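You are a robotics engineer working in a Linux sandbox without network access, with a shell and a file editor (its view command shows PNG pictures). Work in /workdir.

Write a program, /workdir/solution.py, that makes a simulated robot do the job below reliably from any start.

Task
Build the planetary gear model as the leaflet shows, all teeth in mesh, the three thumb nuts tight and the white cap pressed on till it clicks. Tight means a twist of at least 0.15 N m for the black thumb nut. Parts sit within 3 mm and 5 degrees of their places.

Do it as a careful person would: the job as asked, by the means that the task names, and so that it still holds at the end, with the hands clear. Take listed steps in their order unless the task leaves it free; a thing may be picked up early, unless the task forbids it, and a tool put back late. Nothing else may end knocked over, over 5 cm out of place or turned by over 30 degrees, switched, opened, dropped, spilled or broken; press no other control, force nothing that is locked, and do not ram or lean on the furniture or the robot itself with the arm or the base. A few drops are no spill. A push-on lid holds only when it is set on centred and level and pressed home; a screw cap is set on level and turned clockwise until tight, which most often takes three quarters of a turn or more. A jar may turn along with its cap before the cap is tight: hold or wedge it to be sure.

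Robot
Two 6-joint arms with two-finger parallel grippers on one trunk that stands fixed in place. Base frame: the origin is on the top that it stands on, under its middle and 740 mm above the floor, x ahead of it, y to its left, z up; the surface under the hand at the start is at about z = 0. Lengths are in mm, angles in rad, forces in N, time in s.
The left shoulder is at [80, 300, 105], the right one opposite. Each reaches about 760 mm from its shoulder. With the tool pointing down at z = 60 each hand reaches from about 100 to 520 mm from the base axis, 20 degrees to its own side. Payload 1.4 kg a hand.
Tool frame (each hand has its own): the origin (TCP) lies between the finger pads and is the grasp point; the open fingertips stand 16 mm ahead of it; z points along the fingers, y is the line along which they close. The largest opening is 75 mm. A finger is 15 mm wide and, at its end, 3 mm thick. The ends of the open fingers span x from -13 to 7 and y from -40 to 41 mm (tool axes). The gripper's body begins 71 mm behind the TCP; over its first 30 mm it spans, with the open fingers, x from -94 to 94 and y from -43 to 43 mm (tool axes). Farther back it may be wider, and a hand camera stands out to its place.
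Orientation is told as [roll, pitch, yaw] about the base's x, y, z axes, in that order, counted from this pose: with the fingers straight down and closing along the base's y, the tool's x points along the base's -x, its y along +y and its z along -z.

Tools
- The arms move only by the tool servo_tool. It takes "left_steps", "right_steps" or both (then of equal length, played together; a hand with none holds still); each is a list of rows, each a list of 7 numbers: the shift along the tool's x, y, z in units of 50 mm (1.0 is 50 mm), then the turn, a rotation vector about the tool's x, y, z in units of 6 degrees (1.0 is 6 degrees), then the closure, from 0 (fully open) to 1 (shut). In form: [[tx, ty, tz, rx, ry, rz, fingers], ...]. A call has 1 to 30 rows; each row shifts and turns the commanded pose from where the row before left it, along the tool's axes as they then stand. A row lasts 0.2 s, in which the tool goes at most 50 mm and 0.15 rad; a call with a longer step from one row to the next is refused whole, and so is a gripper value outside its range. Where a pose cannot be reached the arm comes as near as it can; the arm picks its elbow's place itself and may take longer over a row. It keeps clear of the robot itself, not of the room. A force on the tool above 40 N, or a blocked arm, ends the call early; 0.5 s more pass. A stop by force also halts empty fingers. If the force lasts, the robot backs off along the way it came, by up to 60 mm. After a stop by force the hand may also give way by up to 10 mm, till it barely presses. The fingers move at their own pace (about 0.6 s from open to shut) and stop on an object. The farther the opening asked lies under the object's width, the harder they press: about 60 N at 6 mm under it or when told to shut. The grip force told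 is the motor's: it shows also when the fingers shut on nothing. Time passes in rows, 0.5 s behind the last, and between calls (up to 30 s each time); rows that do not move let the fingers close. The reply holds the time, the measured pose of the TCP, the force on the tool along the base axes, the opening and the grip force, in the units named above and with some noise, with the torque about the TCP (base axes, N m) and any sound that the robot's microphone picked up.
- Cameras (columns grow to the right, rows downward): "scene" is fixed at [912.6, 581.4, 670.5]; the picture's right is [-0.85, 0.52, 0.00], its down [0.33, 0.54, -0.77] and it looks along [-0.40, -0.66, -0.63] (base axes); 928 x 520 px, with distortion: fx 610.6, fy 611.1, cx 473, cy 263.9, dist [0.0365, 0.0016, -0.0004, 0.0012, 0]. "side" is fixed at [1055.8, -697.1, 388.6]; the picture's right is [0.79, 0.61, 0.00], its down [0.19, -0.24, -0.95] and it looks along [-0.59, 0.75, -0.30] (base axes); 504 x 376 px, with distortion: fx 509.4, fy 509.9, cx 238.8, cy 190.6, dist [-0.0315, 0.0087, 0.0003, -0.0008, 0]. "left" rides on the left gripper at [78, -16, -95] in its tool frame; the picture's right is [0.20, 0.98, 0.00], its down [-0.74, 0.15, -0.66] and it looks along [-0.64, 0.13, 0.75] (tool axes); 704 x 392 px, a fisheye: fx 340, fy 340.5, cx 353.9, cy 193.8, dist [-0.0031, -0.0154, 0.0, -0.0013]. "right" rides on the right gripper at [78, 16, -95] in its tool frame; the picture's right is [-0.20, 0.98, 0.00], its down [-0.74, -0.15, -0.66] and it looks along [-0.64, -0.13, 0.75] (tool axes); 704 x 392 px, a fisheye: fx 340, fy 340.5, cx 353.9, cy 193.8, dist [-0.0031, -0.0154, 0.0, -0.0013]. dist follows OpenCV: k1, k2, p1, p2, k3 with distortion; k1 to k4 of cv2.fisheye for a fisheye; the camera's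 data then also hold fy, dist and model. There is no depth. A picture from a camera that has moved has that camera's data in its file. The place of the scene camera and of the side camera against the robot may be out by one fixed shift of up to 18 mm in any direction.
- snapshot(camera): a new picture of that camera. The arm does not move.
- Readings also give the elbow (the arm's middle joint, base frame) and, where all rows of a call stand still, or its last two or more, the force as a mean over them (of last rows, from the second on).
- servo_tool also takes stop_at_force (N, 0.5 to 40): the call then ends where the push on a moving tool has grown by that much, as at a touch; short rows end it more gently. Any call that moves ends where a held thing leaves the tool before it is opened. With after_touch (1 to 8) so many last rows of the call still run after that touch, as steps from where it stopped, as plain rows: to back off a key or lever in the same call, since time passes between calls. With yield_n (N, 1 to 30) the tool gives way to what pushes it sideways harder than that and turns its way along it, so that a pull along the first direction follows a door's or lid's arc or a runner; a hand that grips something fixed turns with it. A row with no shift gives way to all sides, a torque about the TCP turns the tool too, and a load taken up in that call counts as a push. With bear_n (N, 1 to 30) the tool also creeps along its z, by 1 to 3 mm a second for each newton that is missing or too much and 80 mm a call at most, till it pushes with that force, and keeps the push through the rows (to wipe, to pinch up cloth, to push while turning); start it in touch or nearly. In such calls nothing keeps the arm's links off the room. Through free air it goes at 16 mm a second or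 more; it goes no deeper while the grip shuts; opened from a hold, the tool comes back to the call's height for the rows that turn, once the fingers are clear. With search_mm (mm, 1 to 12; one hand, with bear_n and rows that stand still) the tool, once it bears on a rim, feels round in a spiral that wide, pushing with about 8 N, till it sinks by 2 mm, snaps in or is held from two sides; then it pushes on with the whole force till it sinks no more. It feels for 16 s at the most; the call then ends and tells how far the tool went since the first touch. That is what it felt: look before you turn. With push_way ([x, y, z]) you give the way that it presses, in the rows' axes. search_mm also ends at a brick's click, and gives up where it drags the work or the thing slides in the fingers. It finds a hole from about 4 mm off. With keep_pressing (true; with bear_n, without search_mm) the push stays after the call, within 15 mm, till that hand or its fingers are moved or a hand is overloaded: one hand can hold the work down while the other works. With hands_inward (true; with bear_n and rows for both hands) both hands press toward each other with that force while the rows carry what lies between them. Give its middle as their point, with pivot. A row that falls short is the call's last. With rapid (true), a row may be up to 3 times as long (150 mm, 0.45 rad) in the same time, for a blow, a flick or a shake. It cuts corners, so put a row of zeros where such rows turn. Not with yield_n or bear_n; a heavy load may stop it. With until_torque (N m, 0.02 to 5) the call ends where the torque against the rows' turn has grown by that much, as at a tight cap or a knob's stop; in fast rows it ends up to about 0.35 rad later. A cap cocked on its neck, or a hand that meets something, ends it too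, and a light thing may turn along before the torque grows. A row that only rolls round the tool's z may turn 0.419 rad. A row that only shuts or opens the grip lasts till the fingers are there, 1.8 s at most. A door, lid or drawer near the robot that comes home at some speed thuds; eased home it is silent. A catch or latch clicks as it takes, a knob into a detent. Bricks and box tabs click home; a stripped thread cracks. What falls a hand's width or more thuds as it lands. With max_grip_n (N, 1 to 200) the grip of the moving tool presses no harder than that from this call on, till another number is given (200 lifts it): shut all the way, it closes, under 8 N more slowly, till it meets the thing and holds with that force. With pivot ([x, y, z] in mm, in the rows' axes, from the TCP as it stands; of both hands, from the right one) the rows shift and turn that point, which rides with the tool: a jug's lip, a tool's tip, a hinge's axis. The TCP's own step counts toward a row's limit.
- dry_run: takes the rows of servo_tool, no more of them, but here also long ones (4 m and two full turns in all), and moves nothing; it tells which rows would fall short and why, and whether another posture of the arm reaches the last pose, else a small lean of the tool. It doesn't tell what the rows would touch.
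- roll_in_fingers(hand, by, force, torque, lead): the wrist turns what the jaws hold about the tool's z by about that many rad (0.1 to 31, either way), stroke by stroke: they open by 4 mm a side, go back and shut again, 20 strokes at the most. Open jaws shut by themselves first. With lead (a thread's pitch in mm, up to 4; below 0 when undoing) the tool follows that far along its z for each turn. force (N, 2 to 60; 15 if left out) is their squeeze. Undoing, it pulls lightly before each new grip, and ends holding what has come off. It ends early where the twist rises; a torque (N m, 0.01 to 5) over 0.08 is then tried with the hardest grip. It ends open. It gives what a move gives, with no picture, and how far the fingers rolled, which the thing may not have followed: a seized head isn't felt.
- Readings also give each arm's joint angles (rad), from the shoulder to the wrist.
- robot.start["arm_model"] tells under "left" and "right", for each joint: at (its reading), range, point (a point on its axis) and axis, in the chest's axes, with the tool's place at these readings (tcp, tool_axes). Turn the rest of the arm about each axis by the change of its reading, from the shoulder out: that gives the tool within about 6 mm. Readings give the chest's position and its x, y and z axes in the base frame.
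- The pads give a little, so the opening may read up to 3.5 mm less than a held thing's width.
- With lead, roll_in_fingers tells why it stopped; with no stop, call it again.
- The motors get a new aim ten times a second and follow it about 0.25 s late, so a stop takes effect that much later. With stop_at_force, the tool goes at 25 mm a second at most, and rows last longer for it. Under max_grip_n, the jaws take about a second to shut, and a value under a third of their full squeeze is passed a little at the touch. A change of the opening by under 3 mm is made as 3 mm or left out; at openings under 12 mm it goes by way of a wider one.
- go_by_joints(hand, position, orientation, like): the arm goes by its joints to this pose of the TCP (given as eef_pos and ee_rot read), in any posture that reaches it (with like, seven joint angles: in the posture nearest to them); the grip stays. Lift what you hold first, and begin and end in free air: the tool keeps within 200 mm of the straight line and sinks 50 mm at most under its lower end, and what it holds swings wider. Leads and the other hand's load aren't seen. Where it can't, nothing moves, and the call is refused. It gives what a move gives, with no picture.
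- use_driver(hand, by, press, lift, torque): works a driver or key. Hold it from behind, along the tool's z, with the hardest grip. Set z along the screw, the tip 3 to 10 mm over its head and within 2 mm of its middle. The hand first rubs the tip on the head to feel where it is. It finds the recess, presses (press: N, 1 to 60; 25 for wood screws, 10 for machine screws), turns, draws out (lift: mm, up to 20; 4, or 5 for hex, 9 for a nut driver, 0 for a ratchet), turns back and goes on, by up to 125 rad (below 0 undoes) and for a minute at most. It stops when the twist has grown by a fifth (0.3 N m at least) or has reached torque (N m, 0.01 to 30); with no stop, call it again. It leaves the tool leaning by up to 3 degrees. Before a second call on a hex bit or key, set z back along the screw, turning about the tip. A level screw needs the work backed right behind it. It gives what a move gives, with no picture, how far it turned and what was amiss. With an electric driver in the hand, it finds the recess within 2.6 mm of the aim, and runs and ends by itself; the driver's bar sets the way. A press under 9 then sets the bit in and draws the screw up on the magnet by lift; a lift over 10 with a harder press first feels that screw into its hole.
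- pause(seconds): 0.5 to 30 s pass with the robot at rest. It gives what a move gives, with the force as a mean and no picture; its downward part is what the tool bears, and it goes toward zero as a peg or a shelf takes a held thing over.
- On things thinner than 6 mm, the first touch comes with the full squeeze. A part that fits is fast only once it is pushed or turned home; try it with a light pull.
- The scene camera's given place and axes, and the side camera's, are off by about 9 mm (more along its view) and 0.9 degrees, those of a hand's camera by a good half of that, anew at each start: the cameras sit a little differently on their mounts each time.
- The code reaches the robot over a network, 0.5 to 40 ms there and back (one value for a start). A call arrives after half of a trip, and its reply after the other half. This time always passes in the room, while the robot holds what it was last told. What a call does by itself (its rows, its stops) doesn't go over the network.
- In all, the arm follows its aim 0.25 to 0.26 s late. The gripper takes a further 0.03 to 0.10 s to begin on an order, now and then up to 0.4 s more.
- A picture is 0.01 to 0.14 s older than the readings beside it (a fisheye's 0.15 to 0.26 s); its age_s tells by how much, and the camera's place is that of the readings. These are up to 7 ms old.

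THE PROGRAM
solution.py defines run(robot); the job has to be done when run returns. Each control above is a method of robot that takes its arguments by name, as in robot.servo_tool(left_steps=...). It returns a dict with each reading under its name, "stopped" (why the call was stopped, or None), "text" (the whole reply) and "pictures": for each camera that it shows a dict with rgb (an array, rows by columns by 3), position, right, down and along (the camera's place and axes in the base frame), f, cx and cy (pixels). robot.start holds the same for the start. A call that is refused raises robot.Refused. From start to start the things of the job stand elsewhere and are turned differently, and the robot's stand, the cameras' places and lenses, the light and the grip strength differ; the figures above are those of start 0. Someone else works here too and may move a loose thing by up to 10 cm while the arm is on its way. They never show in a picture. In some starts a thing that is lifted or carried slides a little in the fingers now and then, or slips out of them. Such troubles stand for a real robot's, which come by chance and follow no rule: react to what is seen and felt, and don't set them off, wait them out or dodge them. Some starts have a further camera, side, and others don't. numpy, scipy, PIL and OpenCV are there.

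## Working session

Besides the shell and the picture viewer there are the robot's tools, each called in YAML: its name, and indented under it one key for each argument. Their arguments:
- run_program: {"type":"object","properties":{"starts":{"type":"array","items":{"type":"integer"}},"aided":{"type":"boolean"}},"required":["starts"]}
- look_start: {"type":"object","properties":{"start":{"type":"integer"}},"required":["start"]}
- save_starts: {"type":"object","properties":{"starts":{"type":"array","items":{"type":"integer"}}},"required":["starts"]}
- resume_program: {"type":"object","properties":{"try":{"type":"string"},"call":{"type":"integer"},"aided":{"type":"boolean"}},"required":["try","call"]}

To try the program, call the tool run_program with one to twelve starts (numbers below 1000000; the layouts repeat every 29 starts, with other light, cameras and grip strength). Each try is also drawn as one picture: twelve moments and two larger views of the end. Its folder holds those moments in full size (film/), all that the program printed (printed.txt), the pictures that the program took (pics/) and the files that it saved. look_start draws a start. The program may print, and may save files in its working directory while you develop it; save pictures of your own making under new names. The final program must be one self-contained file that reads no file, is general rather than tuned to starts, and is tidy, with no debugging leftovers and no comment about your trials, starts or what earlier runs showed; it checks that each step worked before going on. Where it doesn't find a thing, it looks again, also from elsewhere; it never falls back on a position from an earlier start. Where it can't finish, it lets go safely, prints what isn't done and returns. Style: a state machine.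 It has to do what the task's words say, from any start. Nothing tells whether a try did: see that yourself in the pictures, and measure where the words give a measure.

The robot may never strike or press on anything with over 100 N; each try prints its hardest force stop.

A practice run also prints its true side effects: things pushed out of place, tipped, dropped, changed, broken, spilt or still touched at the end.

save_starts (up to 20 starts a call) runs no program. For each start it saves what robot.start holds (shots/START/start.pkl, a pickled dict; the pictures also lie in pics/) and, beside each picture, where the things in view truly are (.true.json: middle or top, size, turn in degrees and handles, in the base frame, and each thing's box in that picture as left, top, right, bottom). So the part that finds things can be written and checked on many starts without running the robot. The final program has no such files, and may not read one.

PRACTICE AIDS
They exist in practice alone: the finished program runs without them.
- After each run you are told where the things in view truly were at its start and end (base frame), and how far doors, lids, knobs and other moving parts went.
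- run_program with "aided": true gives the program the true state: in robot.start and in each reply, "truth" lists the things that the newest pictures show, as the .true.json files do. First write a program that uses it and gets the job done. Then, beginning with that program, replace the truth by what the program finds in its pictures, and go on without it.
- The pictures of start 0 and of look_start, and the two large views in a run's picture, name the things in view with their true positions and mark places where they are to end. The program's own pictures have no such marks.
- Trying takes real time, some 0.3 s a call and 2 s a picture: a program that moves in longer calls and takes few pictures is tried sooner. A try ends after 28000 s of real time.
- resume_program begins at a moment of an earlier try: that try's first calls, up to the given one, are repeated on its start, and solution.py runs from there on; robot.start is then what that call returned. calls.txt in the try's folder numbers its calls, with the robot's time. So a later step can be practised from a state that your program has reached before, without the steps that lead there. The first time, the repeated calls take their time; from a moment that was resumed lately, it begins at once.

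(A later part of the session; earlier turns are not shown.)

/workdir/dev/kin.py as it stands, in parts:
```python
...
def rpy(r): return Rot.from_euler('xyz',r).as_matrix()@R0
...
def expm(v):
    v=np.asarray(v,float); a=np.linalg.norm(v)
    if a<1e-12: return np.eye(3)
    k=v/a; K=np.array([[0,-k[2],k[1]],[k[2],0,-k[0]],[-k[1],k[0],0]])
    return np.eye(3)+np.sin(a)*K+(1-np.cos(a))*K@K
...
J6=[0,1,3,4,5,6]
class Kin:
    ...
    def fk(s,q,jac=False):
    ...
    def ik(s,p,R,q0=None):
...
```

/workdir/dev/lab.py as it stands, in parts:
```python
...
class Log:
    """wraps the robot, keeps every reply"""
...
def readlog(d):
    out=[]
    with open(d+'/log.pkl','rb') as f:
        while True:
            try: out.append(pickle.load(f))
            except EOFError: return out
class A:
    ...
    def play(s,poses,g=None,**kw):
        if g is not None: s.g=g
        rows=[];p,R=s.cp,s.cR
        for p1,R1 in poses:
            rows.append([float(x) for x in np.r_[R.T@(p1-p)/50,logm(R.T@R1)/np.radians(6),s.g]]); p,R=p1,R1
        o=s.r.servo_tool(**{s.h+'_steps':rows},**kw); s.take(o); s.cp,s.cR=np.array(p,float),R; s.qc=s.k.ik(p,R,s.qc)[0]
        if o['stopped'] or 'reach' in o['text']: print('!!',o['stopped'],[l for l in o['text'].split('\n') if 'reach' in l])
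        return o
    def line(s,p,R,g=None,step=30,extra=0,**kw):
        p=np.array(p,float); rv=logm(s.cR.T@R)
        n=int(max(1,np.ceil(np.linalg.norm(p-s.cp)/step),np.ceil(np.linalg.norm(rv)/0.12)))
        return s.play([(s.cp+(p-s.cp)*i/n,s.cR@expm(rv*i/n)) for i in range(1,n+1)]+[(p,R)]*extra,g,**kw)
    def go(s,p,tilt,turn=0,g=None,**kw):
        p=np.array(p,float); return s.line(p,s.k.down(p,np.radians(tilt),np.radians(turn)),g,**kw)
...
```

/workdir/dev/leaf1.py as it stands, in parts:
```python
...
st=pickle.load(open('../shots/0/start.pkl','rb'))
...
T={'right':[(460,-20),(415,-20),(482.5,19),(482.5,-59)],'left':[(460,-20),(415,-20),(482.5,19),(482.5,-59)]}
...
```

```bash
cd /workdir; ls; ls dev runs; cat dev/kin.py dev/lab.py
```

```text
dev
pics
runs
shots
solution.py
start0
dev:
__pycache__
ba.pkl
ba.py
cam.py
fit.py
kd.pkl
kfit.py
kin.py
lab.py
leaf1.py
view.py

runs:
003_start0
004_start0
005_start0
005_start3
006_start0
import numpy as np
from scipy.spatial.transform import Rotation as Rot
R0=np.diag([-1.,1,-1])
def rpy(r): return Rot.from_euler('xyz',r).as_matrix()@R0
def to_rpy(R): return Rot.from_matrix(R@R0).as_euler('xyz')
def expm(v):
    v=np.asarray(v,float); a=np.linalg.norm(v)
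    if a<1e-12: return np.eye(3)
    k=v/a; K=np.array([[0,-k[2],k[1]],[k[2],0,-k[0]],[-k[1],k[0],0]])
    return np.eye(3)+np.sin(a)*K+(1-np.cos(a))*K@K
def logm(R): return Rot.from_matrix(R).as_rotvec()
J6=[0,1,3,4,5,6]
class Kin:
    def __init__(s,start,h):
        m=start['arm_model'][h]
        s.at=np.array(m['at'])[J6]; s.rng=np.array(m['range'])[J6]
        c=np.array(start['chest position'],float)
        s.pt=np.array(m['point'])[J6]+c; s.ax=np.array(m['axis'])[J6]; s.ax/=np.linalg.norm(s.ax,axis=1)[:,None]
        s.tcp=np.array(m['tcp'])+c; s.Rt=Rot.from_matrix(np.array(m['tool_axes']).T).as_matrix()
    def fk(s,q,jac=False):
        R=np.eye(3); t=np.zeros(3); P=[];A=[]
        for i in range(6):
            P.append(R@s.pt[i]+t); A.append(R@s.ax[i])
            Ri=expm(s.ax[i]*(q[i]-s.at[i]))
            t=t+R@(s.pt[i]-Ri@s.pt[i]); R=R@Ri
        p=R@s.tcp+t; Rr=R@s.Rt
        if not jac: return p,Rr
        A=np.array(A);P=np.array(P)
        return p,Rr,np.vstack([np.cross(A,p-P).T,A.T])
    def ik(s,p,R,q0=None):
        q=np.array(s.at if q0 is None else q0,float)
        for _ in range(60):
            pp,RR,J=s.fk(q,True)
            e=np.r_[p-pp,logm(R@RR.T)*200]; J=J.copy(); J[3:]*=200
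            if np.linalg.norm(e)<1e-5: break
            d=np.linalg.solve(J.T@J+1e-2*np.eye(6),J.T@e)
            q+=d*min(1,0.3/np.abs(d).max())
        return q,np.linalg.norm(e)
    def margin(s,q): return np.minimum(q-s.rng[:,0],s.rng[:,1]-q)
    def down(s,p,tilt,turn=0.):
        """tool leaning outwards by tilt, closing across the arm, then turned about the vertical"""
        az=np.arctan2(p[1]-s.pt[0][1],p[0]-s.pt[0][0])
        return expm([0,0,az+turn])@expm([0,-tilt,0])@R0
import numpy as np, pickle, time, atexit
from kin import *
np.set_printoptions(precision=3,suppress=True,linewidth=170)
class Log:
    """wraps the robot, keeps every reply"""
    def __init__(s,robot):
        s.r=robot; s.start=robot.start; s.Refused=robot.Refused; s.f=open('log.pkl','wb'); s.n=0
        s.add('start',{},robot.start)
    def add(s,name,kw,o):
        pickle.dump((s.n,name,kw,o),s.f); s.f.flush(); s.n+=1
    def __getattr__(s,name):
        def f(**kw):
            o=getattr(s.r,name)(**kw); s.add(name,kw,o); return o
        return f
def readlog(d):
    out=[]
    with open(d+'/log.pkl','rb') as f:
        while True:
            try: out.append(pickle.load(f))
            except EOFError: return out
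class A:
    def __init__(s,robot,h,start=None):
        s.r=robot;s.h=h;s.k=Kin(start or robot.start,h); s.take(robot.start); s.cp,s.cR=s.p.copy(),s.R.copy(); s.g=0; s.qc=s.k.ik(s.cp,s.cR)[0]
    def take(s,o):
        s.o=o; s.p=np.array(o[s.h+'_eef_pos']); s.R=rpy(o[s.h+'_ee_rot']); s.q=np.array(o[s.h+'_joint angles'])[J6]; s.F=np.array(o[s.h+'_force']); s.M=np.array(o[s.h+'_moment']); s.w=o[s.h+'_gripper_width']
    def play(s,poses,g=None,**kw):
        if g is not None: s.g=g
        rows=[];p,R=s.cp,s.cR
        for p1,R1 in poses:
            rows.append([float(x) for x in np.r_[R.T@(p1-p)/50,logm(R.T@R1)/np.radians(6),s.g]]); p,R=p1,R1
        o=s.r.servo_tool(**{s.h+'_steps':rows},**kw); s.take(o); s.cp,s.cR=np.array(p,float),R; s.qc=s.k.ik(p,R,s.qc)[0]
        if o['stopped'] or 'reach' in o['text']: print('!!',o['stopped'],[l for l in o['text'].split('\n') if 'reach' in l])
        return o
    def line(s,p,R,g=None,step=30,extra=0,**kw):
        p=np.array(p,float); rv=logm(s.cR.T@R)
        n=int(max(1,np.ceil(np.linalg.norm(p-s.cp)/step),np.ceil(np.linalg.norm(rv)/0.12)))
        return s.play([(s.cp+(p-s.cp)*i/n,s.cR@expm(rv*i/n)) for i in range(1,n+1)]+[(p,R)]*extra,g,**kw)
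    def go(s,p,tilt,turn=0,g=None,**kw):
        p=np.array(p,float); return s.line(p,s.k.down(p,np.radians(tilt),np.radians(turn)),g,**kw)
    def joints(s,q,n=1,extra=0,**kw):
        return s.play([s.k.fk(s.qc+(q-s.qc)*i/n) for i in range(1,n+1)]+[s.k.fk(q)]*extra,**kw)
    def snap(s): return s.r.snapshot(camera=s.h)['pictures'][s.h]
    def show(s,t=''): print(t,s.h,'cmd',s.cp,'err',s.p-s.cp,'dq',(s.q-s.qc)*1000,'F',s.F,'w',s.w)
```

```bash
cd /workdir; cat dev/cam.py dev/fit.py dev/view.py; cat solution.py
```

```text
import numpy as np, json, cv2
from kin import *
class Cam:
    def __init__(s,d,rgb=None):
        s.p=np.array(d['position'],float); s.R=Rot.from_matrix(np.array([d['right'],d['down'],d['along']],float).T).as_matrix()
        s.f=np.array([d['f'],d.get('fy',d['f'])]); s.c=np.array([d['cx'],d['cy']]); s.k=np.array(d.get('dist',[0]*5),float); s.fish=d.get('model')=='fisheye'
        s.rgb=d.get('rgb') if rgb is None else rgb
    def pix(s,X):
        X=np.asarray(X,float); k=s.k
        if s.fish:
            r=np.hypot(X[...,0],X[...,1])+1e-12; t=np.arctan2(r,X[...,2]); t2=t*t
            return X[...,:2]*(t*(1+t2*(k[0]+t2*(k[1]+t2*(k[2]+t2*k[3]))))/r)[...,None]*s.f+s.c
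        x=X[...,0]/X[...,2]; y=X[...,1]/X[...,2]; r2=x*x+y*y; g=1+r2*(k[0]+r2*(k[1]+r2*k[4]))
        return np.stack([x*g+2*k[2]*x*y+k[3]*(r2+2*x*x),y*g+k[2]*(r2+2*y*y)+2*k[3]*x*y],-1)*s.f+s.c
    def proj(s,P): return s.pix((np.asarray(P,float)-s.p)@s.R)
    def ray(s,uv):
        m=(np.asarray(uv,float)-s.c)/s.f; k=s.k
        if s.fish:
            d=np.hypot(m[...,0],m[...,1])+1e-12; t=d.copy()
            for _ in range(8): t2=t*t; t=d/(1+t2*(k[0]+t2*(k[1]+t2*(k[2]+t2*k[3]))))
            return np.concatenate([m*(np.sin(t)/d)[...,None],np.cos(t)[...,None]],-1)
        X=np.concatenate([m,np.ones(m.shape[:-1]+(1,))],-1)
        for _ in range(8): X[...,:2]+=m-(s.pix(X)-s.c)/s.f
        return X/np.linalg.norm(X,axis=-1,keepdims=True)
    def onz(s,uv,z):
        d=s.ray(uv)@s.R.T; return s.p+d*((z-s.p[2])/d[...,2])[...,None]
def load(f):
    return Cam(json.load(open(f+'.json')),cv2.imread(f+'.png')[...,::-1].copy())
from cam import *
from lab import readlog
from scipy.optimize import least_squares
def circle(r,z,c=(0,0),n=None):
    n=n or int(max(16,min(120,r*3))); a=(np.arange(n)+.5)*2*np.pi/n
    return np.c_[c[0]+r*np.cos(a),c[1]+r*np.sin(a),np.full(n,z)],np.c_[-np.sin(a),np.cos(a),np.zeros(n)]
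def line(a,b,n=None):
    a=np.array(a,float);b=np.array(b,float);L=np.linalg.norm(b-a); n=n or int(max(2,L/2.5)); s=(np.arange(n)+.5)/n
    return a+(b-a)*s[:,None],np.tile((b-a)/L,(n,1))
def sides(r,z0,z1,eye,c=(0,0),n=6):
    d=np.array(eye[:2])-c; D=np.hypot(*d); a=np.arctan2(d[1],d[0]); b=np.arccos(min(r/D,1))
    return cat([line((c[0]+r*np.cos(a+s*b),c[1]+r*np.sin(a+s*b),z0),(c[0]+r*np.cos(a+s*b),c[1]+r*np.sin(a+s*b),z1),n) for s in(1,-1)])
def cat(l): return np.vstack([x[0] for x in l]),np.vstack([x[1] for x in l])
def measure(img,uv,nrm,w):
    t=np.arange(-w-1,w+1.01,.5); tg=np.c_[-nrm[:,1],nrm[:,0]]
    prof=0
    for k in(-.8,0,.8):
        g=(uv+k*tg)[:,None]+t[None,:,None]*nrm[:,None]
        prof=prof+cv2.remap(img,g[...,0].astype('f4'),g[...,1].astype('f4'),cv2.INTER_LINEAR,borderMode=cv2.BORDER_REPLICATE)/3
    G=np.linalg.norm(prof[:,2:]-prof[:,:-2],axis=2); t=t[1:-1]
    peak=(G[:,1:-1]>=G[:,2:])&(G[:,1:-1]>G[:,:-2])
    sc=np.sqrt(G[:,1:-1])*peak*np.exp(-.5*(t[1:-1]/w)**2); i=sc.argmax(1)+1; k=np.arange(len(uv))
    a,b,c=G[k,i-1],G[k,i],G[k,i+1]
    return t[i]+.25*(a-c)/np.minimum(a-2*b+c,-1e-6),np.where(sc.max(1)>0,b,0)
def normals(cam,P,T):
    uv=cam.proj(P); d=cam.proj(P+.1*T)-uv; d/=np.linalg.norm(d,axis=1)[:,None]+1e-12
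    return uv,np.c_[d[:,1],-d[:,0]]
def inside(cam,uv,m=3):
    h,w=cam.rgb.shape[:2]; ok=(uv[:,0]>m)&(uv[:,0]<w-1-m)&(uv[:,1]>m)&(uv[:,1]<h-1-m)
    return ok&(np.linalg.norm(uv-cam.c,axis=1)<345) if cam.fish else ok
def shift_search(cam,P,T,rng=50):
    img=cv2.GaussianBlur(cam.rgb.astype('f4'),(0,0),2.); gx=cv2.Sobel(img,-1,1,0)/8; gy=cv2.Sobel(img,-1,0,1)/8
    uv,n=normals(cam,P,T); ok=inside(cam,uv,-rng); uv,n=uv[ok],n[ok]; best=(-1,None)
    for dx in range(-rng,rng+1,3):
        for dy in range(-rng,rng+1,3):
            u=uv+(dx,dy); k=inside(cam,u); u=u[k].round().astype(int)
            s=np.minimum(np.linalg.norm(gx[u[:,1],u[:,0]]*n[k,:1]+gy[u[:,1],u[:,0]]*n[k,1:],axis=1),15).sum()
            if s>best[0]: best=(s,(dx,dy))
    a,b=cam.ray(cam.c+np.array([0,-80.])),cam.ray(cam.c+np.array([0,-80.])+best[1]); cam.R=cam.R@expm(np.cross(b,a)); return best
def refine_cam(cam,P,T,ws=(10,6,4,3,2,2)):
    img=cam.rgb.astype('f4')
    for w in ws:
        uv,n=normals(cam,P,T); ok=inside(cam,uv); d,g=measure(img,uv[ok],n[ok],w); k=g>6
        Q,tg,nn=P[ok][k],(uv[ok]+d[:,None]*n[ok])[k],n[ok][k]
        f=lambda e:((cam.pix((Q-cam.p-e[:3])@(expm(e[3:]/100)@cam.R))-tg)*nn).sum(1)
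        s=least_squares(f,np.zeros(6),loss='cauchy',f_scale=w/5); e=s.x
        cam.p=cam.p+e[:3]; cam.R=expm(e[3:]/100)@cam.R
    return np.median(np.abs(s.fun)),len(Q)
def draw(cam,P,s=2,im=None,col=(0,0,255)):
    if im is None: im=cv2.resize(cam.rgb[...,::-1],None,fx=s,fy=s,interpolation=cv2.INTER_CUBIC)
    for u in (cam.proj(P)+.5)*s-.5:
        if abs(u).max()<1e4: cv2.circle(im,(int(u[0]*16),int(u[1]*16)),16,col,-1,cv2.LINE_AA,4)
    return im
def world(zp=20):
    E=[line((375,-105,zp),(545,-105,zp)),line((545,-105,zp),(545,65,zp)),line((545,65,zp),(375,65,zp)),line((375,65,zp),(375,-105,zp))]
    for c in((555,125),(555,-240),(555,-300),(555,-360)): E+=[circle(14,17,c),circle(6.1,17,c)]
    for c in((370,-170),(455,-170),(540,-170)): E+=[circle(6.5,26,c)]
    E+=[circle(78,28,(415,-312)),circle(27,23,(470,140)),circle(21,23,(470,140)),circle(12,23,(470,140))]
    for c in((555,195),(555,255),(555,315)): E+=[circle(3,23,c)]
    E+=[circle(9,23,(405,275))]
    return cat(E)
def tensor(rgb,sig):
    img=cv2.GaussianBlur(rgb.astype('f4'),(0,0),.8); gx=cv2.Sobel(img,-1,1,0)/8; gy=cv2.Sobel(img,-1,0,1)/8
    a=(gx*gx-gy*gy).sum(2); b=2*(gx*gy).sum(2); m=np.hypot(a,b)+1e-6; s=np.minimum(np.sqrt(m)/12,1)/m
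    o=cv2.GaussianBlur(np.dstack([a*s,b*s]),(0,0),sig); o[[0,-1]]=0; o[:,[0,-1]]=0
    return o
def cem(cam,P,T,sd=(8,8,8,.04,.04,.04),seed=0,N=2500):
    rng=np.random.default_rng(seed); sd=np.array(sd,float); h,w=cam.rgb.shape[:2]
    uv,n=normals(cam,P,T); ok=inside(cam,uv,-20); idx=np.where(ok)[0]; idx=rng.permutation(idx)[:350]; P=P[idx]; uv=uv[idx]; n=n[idx]
    o=np.c_[n[:,0]**2-n[:,1]**2,2*n[:,0]*n[:,1]].astype('f4')
    f=lambda e:cam.pix((P-cam.p-e[:3])@(expm(e[3:])@cam.R))
    mu=np.zeros(6); C=np.diag(sd**2)
    for sig in(5,5,4,4,3,3,2,2,1.5,1):
        Tn=tensor(cam.rgb,sig); u0=f(mu); J=np.stack([(f(mu+np.eye(6)[i]*sd[i]*.01)-u0)/(sd[i]*.01) for i in range(6)])
        E=rng.multivariate_normal(np.zeros(6),C,N); U=(u0.ravel()+E@J.reshape(6,-1)).reshape(N,-1,2).astype('f4')
        S=(cv2.remap(Tn,U,None,cv2.INTER_NEAREST)*o).sum((1,2))
        b=E[np.argsort(-S)[:N//40]]; m=b.mean(0); C=np.cov(b.T)*1.3+np.diag((sd*.02)**2); mu=mu+m
    cam.p=cam.p+mu[:3]; cam.R=expm(mu[3:])@cam.R
    return S.max()/len(P)
def true_cam(cam,P,T,tries=2,**kw):
    import copy; best=None
    for s in range(tries):
        c=copy.copy(cam); cem(c,P,T,seed=s,**kw); r=refine_cam(c,P,T,(3,2,2))
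        if best is None or r[0]<best[0][0]: best=(r,c)
    return best
def hidden(P,eye,solids):
    S=np.array(solids,float); d=eye-P; o=P[:,None,:2]-S[:,:2]; a=(d[:,:2]**2).sum(1)[:,None]+1e-9; b=(o*d[:,None,:2]).sum(2); c=(o*o).sum(2)
    def span(r):
        q=b*b-a*(c-r*r); s=np.sqrt(np.maximum(q,0)); return (-b-s)/a,(-b+s)/a
    ta=(S[:,4]+.1-P[:,2:])/d[:,2:]; tb=(S[:,5]-.1-P[:,2:])/d[:,2:]
    t1,t2=span(S[:,2]-.1); lo=np.maximum(np.maximum(t1,np.minimum(ta,tb)),0); hi=np.minimum(np.minimum(t2,np.maximum(ta,tb)),1)
    i1,i2=span(S[:,3]+.1)
    return ((lo<hi)&~((S[:,3]>0)&(i1<=lo)&(hi<=i2))).any(1)
PINS=[(415,-20),(482.5,18.97),(482.5,-58.97)]
D0=dict(zp=19.,hp=85.,rs=6.,zs=38.,rt=3.,zt=58.,zm=33.,rc=8.,zc=20.,bx0=320.,bx1=597.,by0=-412.,by1=368.,rb=14.,rb1=11.5,rb2=8.5,rb3=6.1,zb=17.,rp=18.5,rph=6.5,zpl=26.,rr=78.,zr=28.,rw=27.,rw1=21.,rw2=12.,zw=23.,rn=3.,cx=405.,cr=9.,cr1=4.,zca=23.,sr=18.5,sz=26.,sr1=8.,sr2=4.,sc=76.,rsc=3.)
def scene(D,eye):
    g=type('D',(),D); h=g.hp; E=[];S=[]
    cs=[(460-h,-20-h),(460+h,-20-h),(460+h,-20+h),(460-h,-20+h)]
    E+=[line((*cs[i],g.zp),(*cs[i-1],g.zp),50) for i in range(4)]
    cs=[(g.bx0,g.by0),(g.bx1,g.by0),(g.bx1,g.by1),(g.bx0,g.by1)]
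    E+=[line((*cs[i],9),(*cs[i-1],9),70) for i in range(4)]
    for c in PINS: E+=[sides(g.rs,22,35,eye,c),sides(g.rt,42,55,eye,c),circle(g.rc,g.zc,c,16),circle(g.rs,g.zs-1,c,16)]; S+=[(*c,6,0,19,g.zs-1),(*c,3,0,19,58)]
    c=(460,-20); E+=[sides(g.rs,22,30,eye,c),circle(g.rc,g.zc,c,16),circle(g.rs,g.zm-1,c,16)]; S+=[(*c,6,0,19,g.zm-1)]
    for c in((555,125),(555,-240),(555,-300),(555,-360)): E+=[circle(r,g.zb,c,24) for r in(g.rb,g.rb1,g.rb2,g.rb3)]
    for c in((370,-170),(455,-170),(540,-170)): E+=[circle(g.rph,g.zpl,c,24),circle(g.rp,g.zpl,c,30)]; S+=[(*c,24,0,9,25)]
    E+=[circle(g.rr,g.zr,(415,-312),120)]+[circle(r,g.zw,(470,140),36) for r in(g.rw,g.rw1,g.rw2)]; S+=[(415,-312,77,66,9,27),(470,140,26,0,9,22)]
    for c in((555,195),(555,255),(555,315)): E+=[circle(g.rn,23,c,12)]
    E+=[circle(g.cr,g.zca,(g.cx,275),24)]+[circle(g.cr1,g.zca,(g.cx+45*np.cos(a),275+45*np.sin(a)),12) for a in np.radians([180,60,-60])]
    c=(375,135); E+=[circle(g.sr,g.sz,c,30),sides(g.sr1,28,42,eye,c),sides(g.sr2,62,67,eye,c)]; S+=[(*c,7.5,0,9,60),(*c,24,0,9,25)]
    P,T=cat(E); return P,T,S
def fingermask(cam):
    m=np.zeros(cam.rgb.shape[:2],'u1'); return m
import cv2, numpy as np
def crop(im,c,r,s,flip=True):
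    if isinstance(im,str): im=cv2.imread(im)
    rx,ry=(r,r) if np.isscalar(r) else r
    M=np.array([[s,0,(rx-c[0])*s],[0,s,(ry-c[1])*s]],float)
    o=cv2.warpAffine(im,M,(int(2*rx*s),int(2*ry*s)),flags=cv2.INTER_CUBIC)
    return o[::-1,::-1].copy() if flip else o
def grid(ims,n,f='/tmp/m.png'):
    h=max(i.shape[0] for i in ims); w=max(i.shape[1] for i in ims)
    W=np.zeros((h*((len(ims)+n-1)//n),w*n,3),np.uint8)
    for k,i in enumerate(ims): W[k//n*h:k//n*h+i.shape[0],k%n*w:k%n*w+i.shape[1]]=i
    cv2.imwrite(f,W)
import sys; sys.path.insert(0,'/workdir/dev')
from lab import *
def run(robot):
    r=Log(robot); R=A(r,'right'); np.set_printoptions(precision=1,suppress=True,linewidth=200)
    P=np.array([545,-300,70.]); R.go(P,20); R0_=R.cR.copy(); q0=R.qc.copy()
    def qq(): return (R.k.ik(R.p,R.R,R.q)[0]-q0)*1000
    def pause(): R.take(r.pause(seconds=.5))
    print('E repeat descent')
    for n,step in((1,25),(3,8),(10,2.5)):
        for i in range(3):
            R.line(P+(0,0,25),R0_,extra=1); R.line(P,R0_,step=step); a=R.p-P; pause(); print(step,a,R.p-P,qq())
    print('B stairs')
    for j in(1,2,3):
        out=[]
        for d in np.arange(1,17)*.005:
            q=q0.copy(); q[j]+=d*(-1 if j==1 else 1); R.joints(q); a=qq()[j]; pause(); out.append(f'{a:.0f}/{qq()[j]:.0f}')
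        print(j,' '.join(out)); R.joints(q0)
    print('C pulses')
    for j in(1,2,3):
        for sg in(1,-1):
            out=[]
            for d in(.01,.015,.02,.025,.03,.035,.04,.045,.05,.05,.05,.06):
                q=q0.copy(); q[j]+=d*sg; R.play([R.k.fk(q),R.k.fk(q0)]); out.append(f'{R.p[0]-P[0]:.1f},{R.p[2]-P[2]:.1f}')
            print(j,sg,' '.join(out))
    print('D iterate')
    for gain in(1,.5):
        R.line(P+(-20,20,25),R0_,extra=1); R.line(P,R0_)
        for i in range(10):
            print(gain,R.p-P,np.degrees(logm(R.R@R0_.T)),(R.qc-q0)*1000,qq())
            R.line(R.cp+gain*(P-R.p),expm(gain*logm(R0_@R.R.T))@R.cR)
    print('F dither')
    amp=np.array([.008,.03,.025,.03,.018,.014])
    for per in(1,2):
      for st in((-20,20,25),(20,-20,-15),(25,0,25)):
        R.line(P+st,R0_,extra=1); R.line(P,R0_)
        n=12; R.play([R.k.fk(q0+amp*(2.2 if per==1 else 1.6)*(1-.6*i/n)*(-1)**i) for i in range(n) for _ in range(per)]+[R.k.fk(q0)]); print(per,R.p-P,qq())
```

View /workdir/start0/pics/000_scene.png

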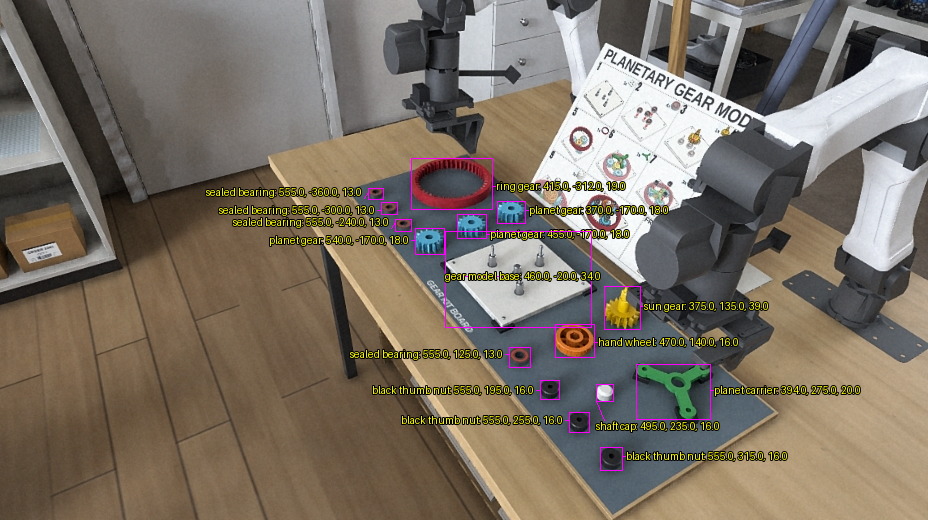

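```bash
cd /workdir/dev; cat > kid.py <<'E'
from lab import *
import pickle
for d in ('006_start0','005_start0','005_start3'):
    L=readlog('../runs/'+d); st=L[0][3]
    for h in('right','left'):
        k=Kin(st,h); cp=np.array(st[h+'_eef_pos'],float); cR=rpy(st[h+'_ee_rot']); X=[];Y=[]
        for n,name,kw,o in L[1:]:
            if name=='servo_tool' and h+'_steps' in kw:
                for r in kw[h+'_steps']:
                    cp=cp+cR@np.array(r[:3])*50; cR=cR@expm(np.array(r[3:6])*np.radians(6))
                if o['stopped'] or 'reach' in o['text']: break
                q=k.ik(np.array(o[h+'_eef_pos']),rpy(o[h+'_ee_rot']),np.array(o[h+'_joint angles'])[J6])[0]; qc=k.ik(cp,cR,q)[0]
                J=k.fk(q,True)[2].copy(); J[:3]/=1000
                X.append(q-qc); Y.append(J.T@np.r_[o[h+'_force'],o[h+'_moment']])
        if len(X)<8: continue
        X=np.array(X);Y=np.array(Y); print(d,h,len(X))
        for j in range(6):
            a=np.polyfit(X[:,j],Y[:,j],1); print(j,'K %.1f off %.2f res %.3f  range dq %.0f..%.0f'%(a[0],a[1],np.std(Y[:,j]-np.polyval(a,X[:,j])),X[:,j].min()*1e3,X[:,j].max()*1e3))
print(k.rng,k.pt,k.ax,k.at,k.tcp)
E
python kid.py; cat leaf1.py; cat kfit.py
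```

```text
006_start0 right 168
0 K 35.4 off -0.01 res 0.241  range dq -3..11
1 K 0.2 off 0.17 res 0.971  range dq -35..43
2 K 92.9 off 1.00 res 1.115  range dq -30..34
3 K -6.8 off 0.50 res 1.225  range dq -38..44
4 K 1.2 off -0.06 res 0.092  range dq -17..1
5 K 5.7 off 0.01 res 0.035  range dq -15..21
005_start0 right 35
0 K 29.7 off 0.01 res 0.272  range dq -9..10
1 K -16.7 off 0.34 res 0.821  range dq -34..31
2 K 86.9 off -0.52 res 0.708  range dq -22..44
3 K -23.4 off -0.29 res 1.128  range dq -72..52
4 K 0.4 off -0.02 res 0.126  range dq -25..27
5 K 4.1 off 0.01 res 0.092  range dq -37..36
005_start0 left 22
0 K 30.7 off -0.01 res 0.169  range dq -9..11
1 K -30.7 off 0.18 res 0.577  range dq -30..26
2 K 85.8 off 0.17 res 0.776  range dq -27..34
3 K -22.5 off 0.39 res 1.234  range dq -39..65
4 K 3.7 off -0.01 res 0.125  range dq -38..34
5 K 3.3 off 0.03 res 0.093  range dq -41..32
005_start3 right 35
0 K 37.2 off 0.07 res 0.227  range dq -12..11
1 K -18.4 off 0.55 res 0.661  range dq -34..38
2 K 97.9 off -0.35 res 0.684  range dq -26..40
3 K -26.9 off -0.19 res 1.136  range dq -69..48
4 K 0.5 off -0.01 res 0.133  range dq -30..33
5 K 4.3 off 0.01 res 0.100  range dq -44..35
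005_start3 left 22
0 K 30.8 off -0.05 res 0.195  range dq -7..7
1 K -32.7 off 0.22 res 0.624  range dq -26..29
2 K 109.7 off 0.20 res 0.627  range dq -21..29
3 K -19.5 off 0.52 res 1.233  range dq -58..53
4 K 4.0 off 0.00 res 0.116  range dq -23..21
5 K 3.4 off 0.02 res 0.116  range dq -34..32
[[-2.583  3.019]
 [-1.536  2.059]
 [ 0.035  3.054]
 [-1.536  1.536]
 [ 0.035  3.107]
 [-2.059  2.059]] [[ 59.9 299.9  64.1]
 [ 79.9 299.7 105. ]
 [190.2 298.6 344.9]
 [442.4 296.3 347. ]
 [482.  295.9 273. ]
 [442.5 295.7 237.7]] [[ 0.     0.    -1.   ]
 [ 0.009  1.     0.   ]
 [ 0.009  1.     0.   ]
 [ 0.009  1.     0.   ]
 [ 1.    -0.009  0.   ]
 [-0.     0.017  1.   ]] [0.009 0.431 1.371 1.339 1.554 0.019] [398.5 293.  106.7]
from cam import *
from lab import *
import pickle
from scipy.optimize import least_squares
def refine(c,pairs):
    def res(e): return np.r_[e[:3]/8,e[3:]/.012,np.concatenate([c.pix((np.array(P)-c.p-e[:3])@(expm(e[3:])@c.R))-uv for P,uv in pairs])/.7]
    e=least_squares(res,np.zeros(6)).x; c.p=c.p+e[:3]; c.R=expm(e[3:])@c.R
f=lambda uv:np.array(uv)/2+(480,0)-.5
c=load('../runs/003_start0/pics/032_scene')
refine(c,[((141,-230,267),f((250,87))),((141,190,267),f((672,281))),((289,-230,5),f((95,383))),((289,190,5),f((416,643))),((375,-105,20),f((97,463))),((375,65,20),f((222,574))),((545,65,20),f((46,648)))])
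print('foot',c.onz(f((584,558)),1),'mount',c.onz(f((605,570)),1),c.onz(f((641,539)),1))
print('board',c.onz(np.array([346,188.]),9),c.onz(np.array([777,412.]),9),c.onz(np.array([612,516.]),9))
print('table',c.onz(np.array([269,158.]),0),c.onz(f((600,405)),0),c.onz(f((740,480)),0),c.onz(f((130,163)),0))
print('moved',c.onz(np.array([788,295.]),1),c.onz(np.array([623,48.]),267))
st=pickle.load(open('../shots/0/start.pkl','rb'))
K={h:Kin(st,h) for h in('left','right')}
def links(k,q):
    R=np.eye(3); t=np.zeros(3); P=[]
    for i in range(6):
        P.append(R@k.pt[i]+t); Ri=expm(k.ax[i]*(q[i]-k.at[i])); t=t+R@(k.pt[i]-Ri@k.pt[i]); R=R@Ri
    return np.array(P)
def clear(k,q,dx,dy):
    P=links(k,q); s=np.linspace(0,1,30)[:,None]
    pts=np.vstack([P[1]+(P[2]-P[1])*s,P[2]+(P[3]-P[2])*s])
    o=np.array([289+dx,-20+dy,5]); u=np.array([-.5,0,.866]); v=np.array([0,1.,0])
    d=pts-o; a=np.clip(d@u,0,302); b=np.clip(d@v,-210,210)
    return np.linalg.norm(d-a[:,None]*u-b[:,None]*v,axis=1).min()
T={'right':[(460,-20),(415,-20),(482.5,19),(482.5,-59)],'left':[(460,-20),(415,-20),(482.5,19),(482.5,-59)]}
for h in T:
  for tilt,turn in((20,0),(28,0),(28,25),(35,30)):
    k=K[h]; sg=1 if h=='right' else -1; out=[]
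    for dx,dy in((0,0),(-45,0),(-100,0),(-130,0),(0,45*sg),(0,70*sg),(-30,35*sg),(-45,70*sg)):
        row=[]
        for xy in T[h]:
            m=999
            for z in(30,55,90):
                p=np.array([*xy,z],float); q,e=k.ik(p,k.down(p,np.radians(tilt),np.radians(turn*sg)))
                if e<1e-2 and k.margin(q).min()>0: m=min(m,clear(k,q,dx,dy))
            row.append(round(m))
        out.append(f'{dx},{dy}:{row}')
    print(h,tilt,turn,' '.join(out).replace(', ',','))
from fit import *
from lab import *
import pickle,sys,glob
D,cams=pickle.load(open('ba.pkl','rb'))
lg=readlog('../runs/005_start0'); st=lg[0][3]
rec=[]; last=st
for n,name,kw,o in lg[1:]:
    if name=='snapshot': rec.append((kw['camera'],last,o['pictures'][kw['camera']]))
    else: last=o
cams=[c for c in cams[2:51]]
np.set_printoptions(precision=2,suppress=True,linewidth=160)
data={'left':[],'right':[]}
for (h,o,pic),c in zip(rec,cams):
    assert h in c.name
    c0=Cam(pic); k=Kin(st,h); p=np.array(o[h+'_eef_pos']); R=rpy(o[h+'_ee_rot']); q=np.array(o[h+'_joint angles'])[J6]
    data[h].append((q,p,R,c0,c,np.array(o[h+'_force'])))
for i,(q,p,R,c0,c,F) in enumerate(data['right'][:15]):
    print(i,c.p-c0.p,np.degrees(logm(c.R@c0.R.T)),'mount',R.T@(c0.p-p),'fk',k.fk(q)[0]*0+Kin(st,'right').fk(q)[0]-p,(q-data['right'][0][0])*1000)
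pickle.dump(data,open('kd.pkl','wb'))
for h in data:
    k=Kin(st,h); dd=data[h][1:]
    def res(x):
        r=[]
        for q,p,R,c0,c,F in dd:
            qi=k.ik(p,R,q)[0]; a,A=k.fk(qi); b,B=k.fk(qi+x[:6])
            cp=b+B@(A.T@(c0.p-a)+x[6:9]); cR=B@expm(x[9:12])@A.T@c0.R
            r.append(np.r_[cp-c.p,logm(cR@c.R.T)*150])
        return np.r_[np.ravel(r),x[:6]/.05*.3,x[6:9]/5*.3,x[9:12]/.01*.3]
    s=least_squares(res,np.zeros(12)); print(h,'offs deg',np.degrees(s.x[:6]),'mount',s.x[6:9],np.degrees(s.x[9:12])); r=s.fun[:-12].reshape(-1,6); print(' rms',r.std(0))
    print(r[-16:])
```

```bash
cd /workdir; cat > solution.py <<'E'
import sys; sys.path.insert(0,'/workdir/dev')
from lab import *
def run(robot):
    r=Log(robot); R=A(r,'right'); np.set_printoptions(precision=1,suppress=True,linewidth=200)
    P=np.array([530,-270,70.]); R.go(P,20); R0_=R.cR.copy(); q0=R.qc.copy()
    def qq(): return (R.k.ik(R.p,R.R,R.q)[0]-q0)*1000
    print('F dither')
    amp=np.array([.008,-.028,.023,.025,.016,.014])
    for per,a0,a1,n in((1,2.2,1.,16),(2,1.6,.8,12),(1,2.,1.3,24)):
      for st in((-20,20,25),(20,-20,-15),(25,0,25)):
        R.line(P+st,R0_,extra=1); R.line(P,R0_); b=R.p-P
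        R.play([R.k.fk(q0+amp*(a0+(a1-a0)*i/(n-1))*(-1)**i) for i in range(n) for _ in range(per)]+[R.k.fk(q0)],rapid=True); print(per,b,R.p-P,qq())
    print('press')
    P=np.array([520,-270,40.]); R.go(P,20,g=1); R.line(P,R.cR,extra=2); R0_=R.cR.copy(); q0=R.qc.copy()
    for dz in range(10,100,6):
        R.line(P-(0,0,dz),R0_,extra=2); q0=R.qc.copy(); print(dz,R.p-P,qq(),R.F,R.M*10)
        if R.o['stopped']: break
    print(R.o['text'])
    R.cp,R.cR=R.p.copy(),R.R.copy()
E
```

```text
(no output)
```

run_program:
  starts: [0]

```text
start 0: the program ran to its end; ended at 84 s after 45 calls; force stops 0; side effects: pg board is still touched; picture: runs/007_start0/film.png
truly, at the start (base frame, mm): sealed bearing middle [555.0, 125.0, 13.0], turned 90.0 degrees; sealed bearing middle [555.0, -240.0, 13.0], turned 90.0 degrees; sealed bearing middle [555.0, -300.0, 13.0], turned 90.0 degrees; sealed bearing middle [555.0, -360.0, 13.0], turned 90.0 degrees; sun gear middle [375.0, 135.0, 39.0], turned 90.0 degrees; planet gear middle [370.0, -170.0, 18.0], turned 90.0 degrees; planet gear middle [455.0, -170.0, 18.0], turned 90.0 degrees; planet gear middle [540.0, -170.0, 18.0], turned 90.0 degrees; ring gear middle [415.0, -312.0, 19.0], turned 90.0 degrees; planet carrier middle [394.0, 275.0, 20.0], turned 90.0 degrees; hand wheel middle [470.0, 140.0, 16.0], turned 90.0 degrees; black thumb nut middle [555.0, 195.0, 16.0], turned 90.0 degrees; black thumb nut middle [555.0, 255.0, 16.0], turned 90.0 degrees; black thumb nut middle [555.0, 315.0, 16.0], turned 90.0 degrees; shaft cap middle [495.0, 235.0, 16.0], turned 90.0 degrees; gear model base middle [460.0, -20.0, 34.0], turned 90.0 degrees
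truly, at the end (base frame, mm): sealed bearing middle [555.0, 125.0, 13.0], turned 90.0 degrees; sealed bearing middle [497.0, -217.0, 13.0], turned 94.0 degrees; sealed bearing middle [555.0, -300.0, 13.0], turned 90.0 degrees; sealed bearing middle [555.0, -360.0, 13.0], turned 90.0 degrees; sun gear middle [375.0, 135.0, 39.0], turned 90.0 degrees; planet gear middle [370.0, -170.0, 18.0], turned 90.0 degrees; planet gear middle [455.0, -170.0, 18.0], turned 90.0 degrees; planet gear middle [540.0, -170.0, 18.0], turned 90.0 degrees; ring gear middle [415.0, -312.0, 19.0], turned 90.0 degrees; planet carrier middle [394.0, 275.0, 20.0], turned 90.0 degrees; hand wheel middle [470.0, 140.0, 16.0], turned 90.0 degrees; black thumb nut middle [555.0, 195.0, 16.0], turned 90.0 degrees; black thumb nut middle [555.0, 255.0, 16.0], turned 90.0 degrees; black thumb nut middle [555.0, 315.0, 16.0], turned 90.0 degrees; shaft cap middle [495.0, 235.0, 16.0], turned 90.0 degrees; gear model base middle [460.0, -20.0, 34.0], turned 90.0 degrees
.7  2.1]
1 [-7.7  2.7  7.6] [-0.7  1.2  1.2] [ 3.5 -2.9 -0.   3.   3.5  4.2]
1 [  1.2  -1.1 -14.7] [-1.3  0.3 -4.6] [ 1.8  5.9  7.1 -2.9  2.3 -2.1]
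1 [-10.   -0.5 -14.5] [-2.3 -0.2 -6.1] [ 0.9  6.9 10.6 -2.4  2.6 -1.1]
press
10 [ -1.3   0.1 -14.8] [  1.5  23.6 -22.9  25.4   2.6  -1.1] [7.6 0.  1. ] [-0.5  0.7  0.5]
16 [ -1.7  -0.3 -16.9] [  0.6  18.5 -30.5  38.1   2.4  -1.9] [8.6 0.2 4.3] [-0.6  1.2 -0.3]
22 [ -1.7  -0.1 -17.2] [  1.4   6.5 -33.2  45.7   3.6  -1.2] [7.1 0.3 5.1] [-0.2  1.1  0.3]
28 [ -1.9  -0.1 -17.6] [  1.5  -9.4 -28.6  47.    3.6  -1.1] [4.8 0.6 7.3] [0.  1.5 0.2]
34 [ -2.   -0.1 -17.9] [  1.5 -20.7 -32.8  57.5   3.6  -1.1] [4.  0.  9.6] [-0.4  1.2  0.2]
40 [ -2.   -0.1 -18.1] [  1.5 -31.1 -38.9  70.1   3.6  -1.1] [ 3.4  0.1 12. ] [0.  1.7 0.2]
46 [ -2.   -0.5 -18.4] [  0.6 -42.  -44.1  82.1   3.3  -2. ] [ 1.8 -0.7 13.1] [-0.1  1.6  0. ]
52 [ -2.1  -0.4 -18.6] [  0.8 -56.3 -43.5  88.9   3.3  -1.7] [-0.2 -0.4 14.8] [-0.1  1.7  0.2]
58 [ -2.2  -0.3 -18.8] [  1.  -69.2 -45.7  99.    3.4  -1.5] [-1.3 -0.7 17.3] [ 0.   1.6 -0.1]
64 [ -2.3  -0.2 -19. ] [  1.3 -80.7 -50.6 112.4   3.5  -1.3] [-1.4 -0.7 19.7] [0.  1.4 0. ]
70 [ -2.3  -0.2 -19.2] [  0.9 -93.1 -53.9 124.    2.4  -1.6] [-3.2 -0.1 21.8] [-0.4  1.5  0. ]
76 [ -2.3  -0.2 -19.4] [   1.3 -105.   -58.2  137.2    3.5   -1.3] [-4.4 -1.  24.2] [-0.1  1.3  0.1]
82 [ -2.1  -1.2 -19.7] [  -1.3 -115.7  -64.1  151.9    2.3   -1.8] [-6.6 -0.1 25.8] [ 0.   1.3 -0.1]
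88 [ -2.2  -0.8 -19.9] [  -0.1 -128.6  -66.8  164.5    3.    -2.6] [-8.6 -0.4 28.1] [-0.3  1.3 -0.4]
94 [ -3.   -0.6 -23.5] [   0.5 -136.6  -64.4  172.     3.2   -2. ] [-9.4 -0.1 29.6] [-0.3  1.1  0. ]
time_s: 84.3
left_eef_pos: [398.6, 291.6, 115.3]
left_ee_rot: [-0.023, 0.004, 0.005]
left_force: [0.3, -0.8, 1.2]
left_mean force: [-0.11, -0.02, -0.06]
left_moment: [-0.02, -0.02, 0.0]
left_gripper_width: 75.0
left_gripper_force: 0.1
left_joint angles: [0.012, 0.435, 0.0, 1.333, 1.377, 1.548, 0.017]
left_elbow: [191.1, 297.9, 343.9]
right_eef_pos: [517.0, -270.6, 16.5]
right_ee_rot: [-0.004, -0.378, 0.068]
right_force: [-9.4, -0.1, 29.6]
right_mean force: [-8.56, -0.54, 29.39]
right_moment: [-0.03, 0.11, 0.0]
right_gripper_width: 0.0
right_gripper_force: 41.2
right_joint angles: [0.066, 0.592, 0.0, 1.492, 0.679, 1.574, -0.002]
right_elbow: [227.1, -289.1, 324.1]
right joints allow a turn about the tool's z of: [2.094, -2.094]
chest position: [0.0, -0.1, 105.1]
chest axes: [[1.0, 0.0, 0.0005], [0.0, 1.0, -0.0003], [-0.0005, 0.0003, 1.0]]
```

```bash
cd /workdir; head -12 runs/007_start0/printed.txt
```

```text
F dither
1 [-12.2   1.6   3.4] [-1.8  0.8  0.6] [ 2.  -3.6  2.9  4.8  1.   2.8]
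1 [  3.   -1.  -12.9] [-3.9  0.2 -6.3] [ 1.7  4.2 15.3 -0.4  1.9 -0.4]
1 [ -7.6  -0.7 -15.8] [-1.9  0.1 -7. ] [ 1.6 12.4  4.8  0.9  3.5  1.4]
2 [-10.3   1.3   5.8] [-1.8  0.8 -4.3] [ 2.7  2.6 11.4 -4.9  2.6  1.6]
2 [  2.   -2.  -13.7] [-1.8  0.5 -2.9] [1.4 5.6 0.5 6.  0.8 2.2]
2 [ -9.1   0.3 -16.7] [-1.6  0.6 -4.5] [ 2.3  4.6  8.8 -3.3  2.7  2.1]
1 [-7.7  2.7  7.6] [-0.7  1.2  1.2] [ 3.5 -2.9 -0.   3.   3.5  4.2]
1 [  1.2  -1.1 -14.7] [-1.3  0.3 -4.6] [ 1.8  5.9  7.1 -2.9  2.3 -2.1]
1 [-10.   -0.5 -14.5] [-2.3 -0.2 -6.1] [ 0.9  6.9 10.6 -2.4  2.6 -1.1]
press
10 [ -1.3   0.1 -14.8] [  1.5  23.6 -22.9  25.4   2.6  -1.1] [7.6 0.  1. ] [-0.5  0.7  0.5]
```

View /workdir/runs/007_start0/film.png

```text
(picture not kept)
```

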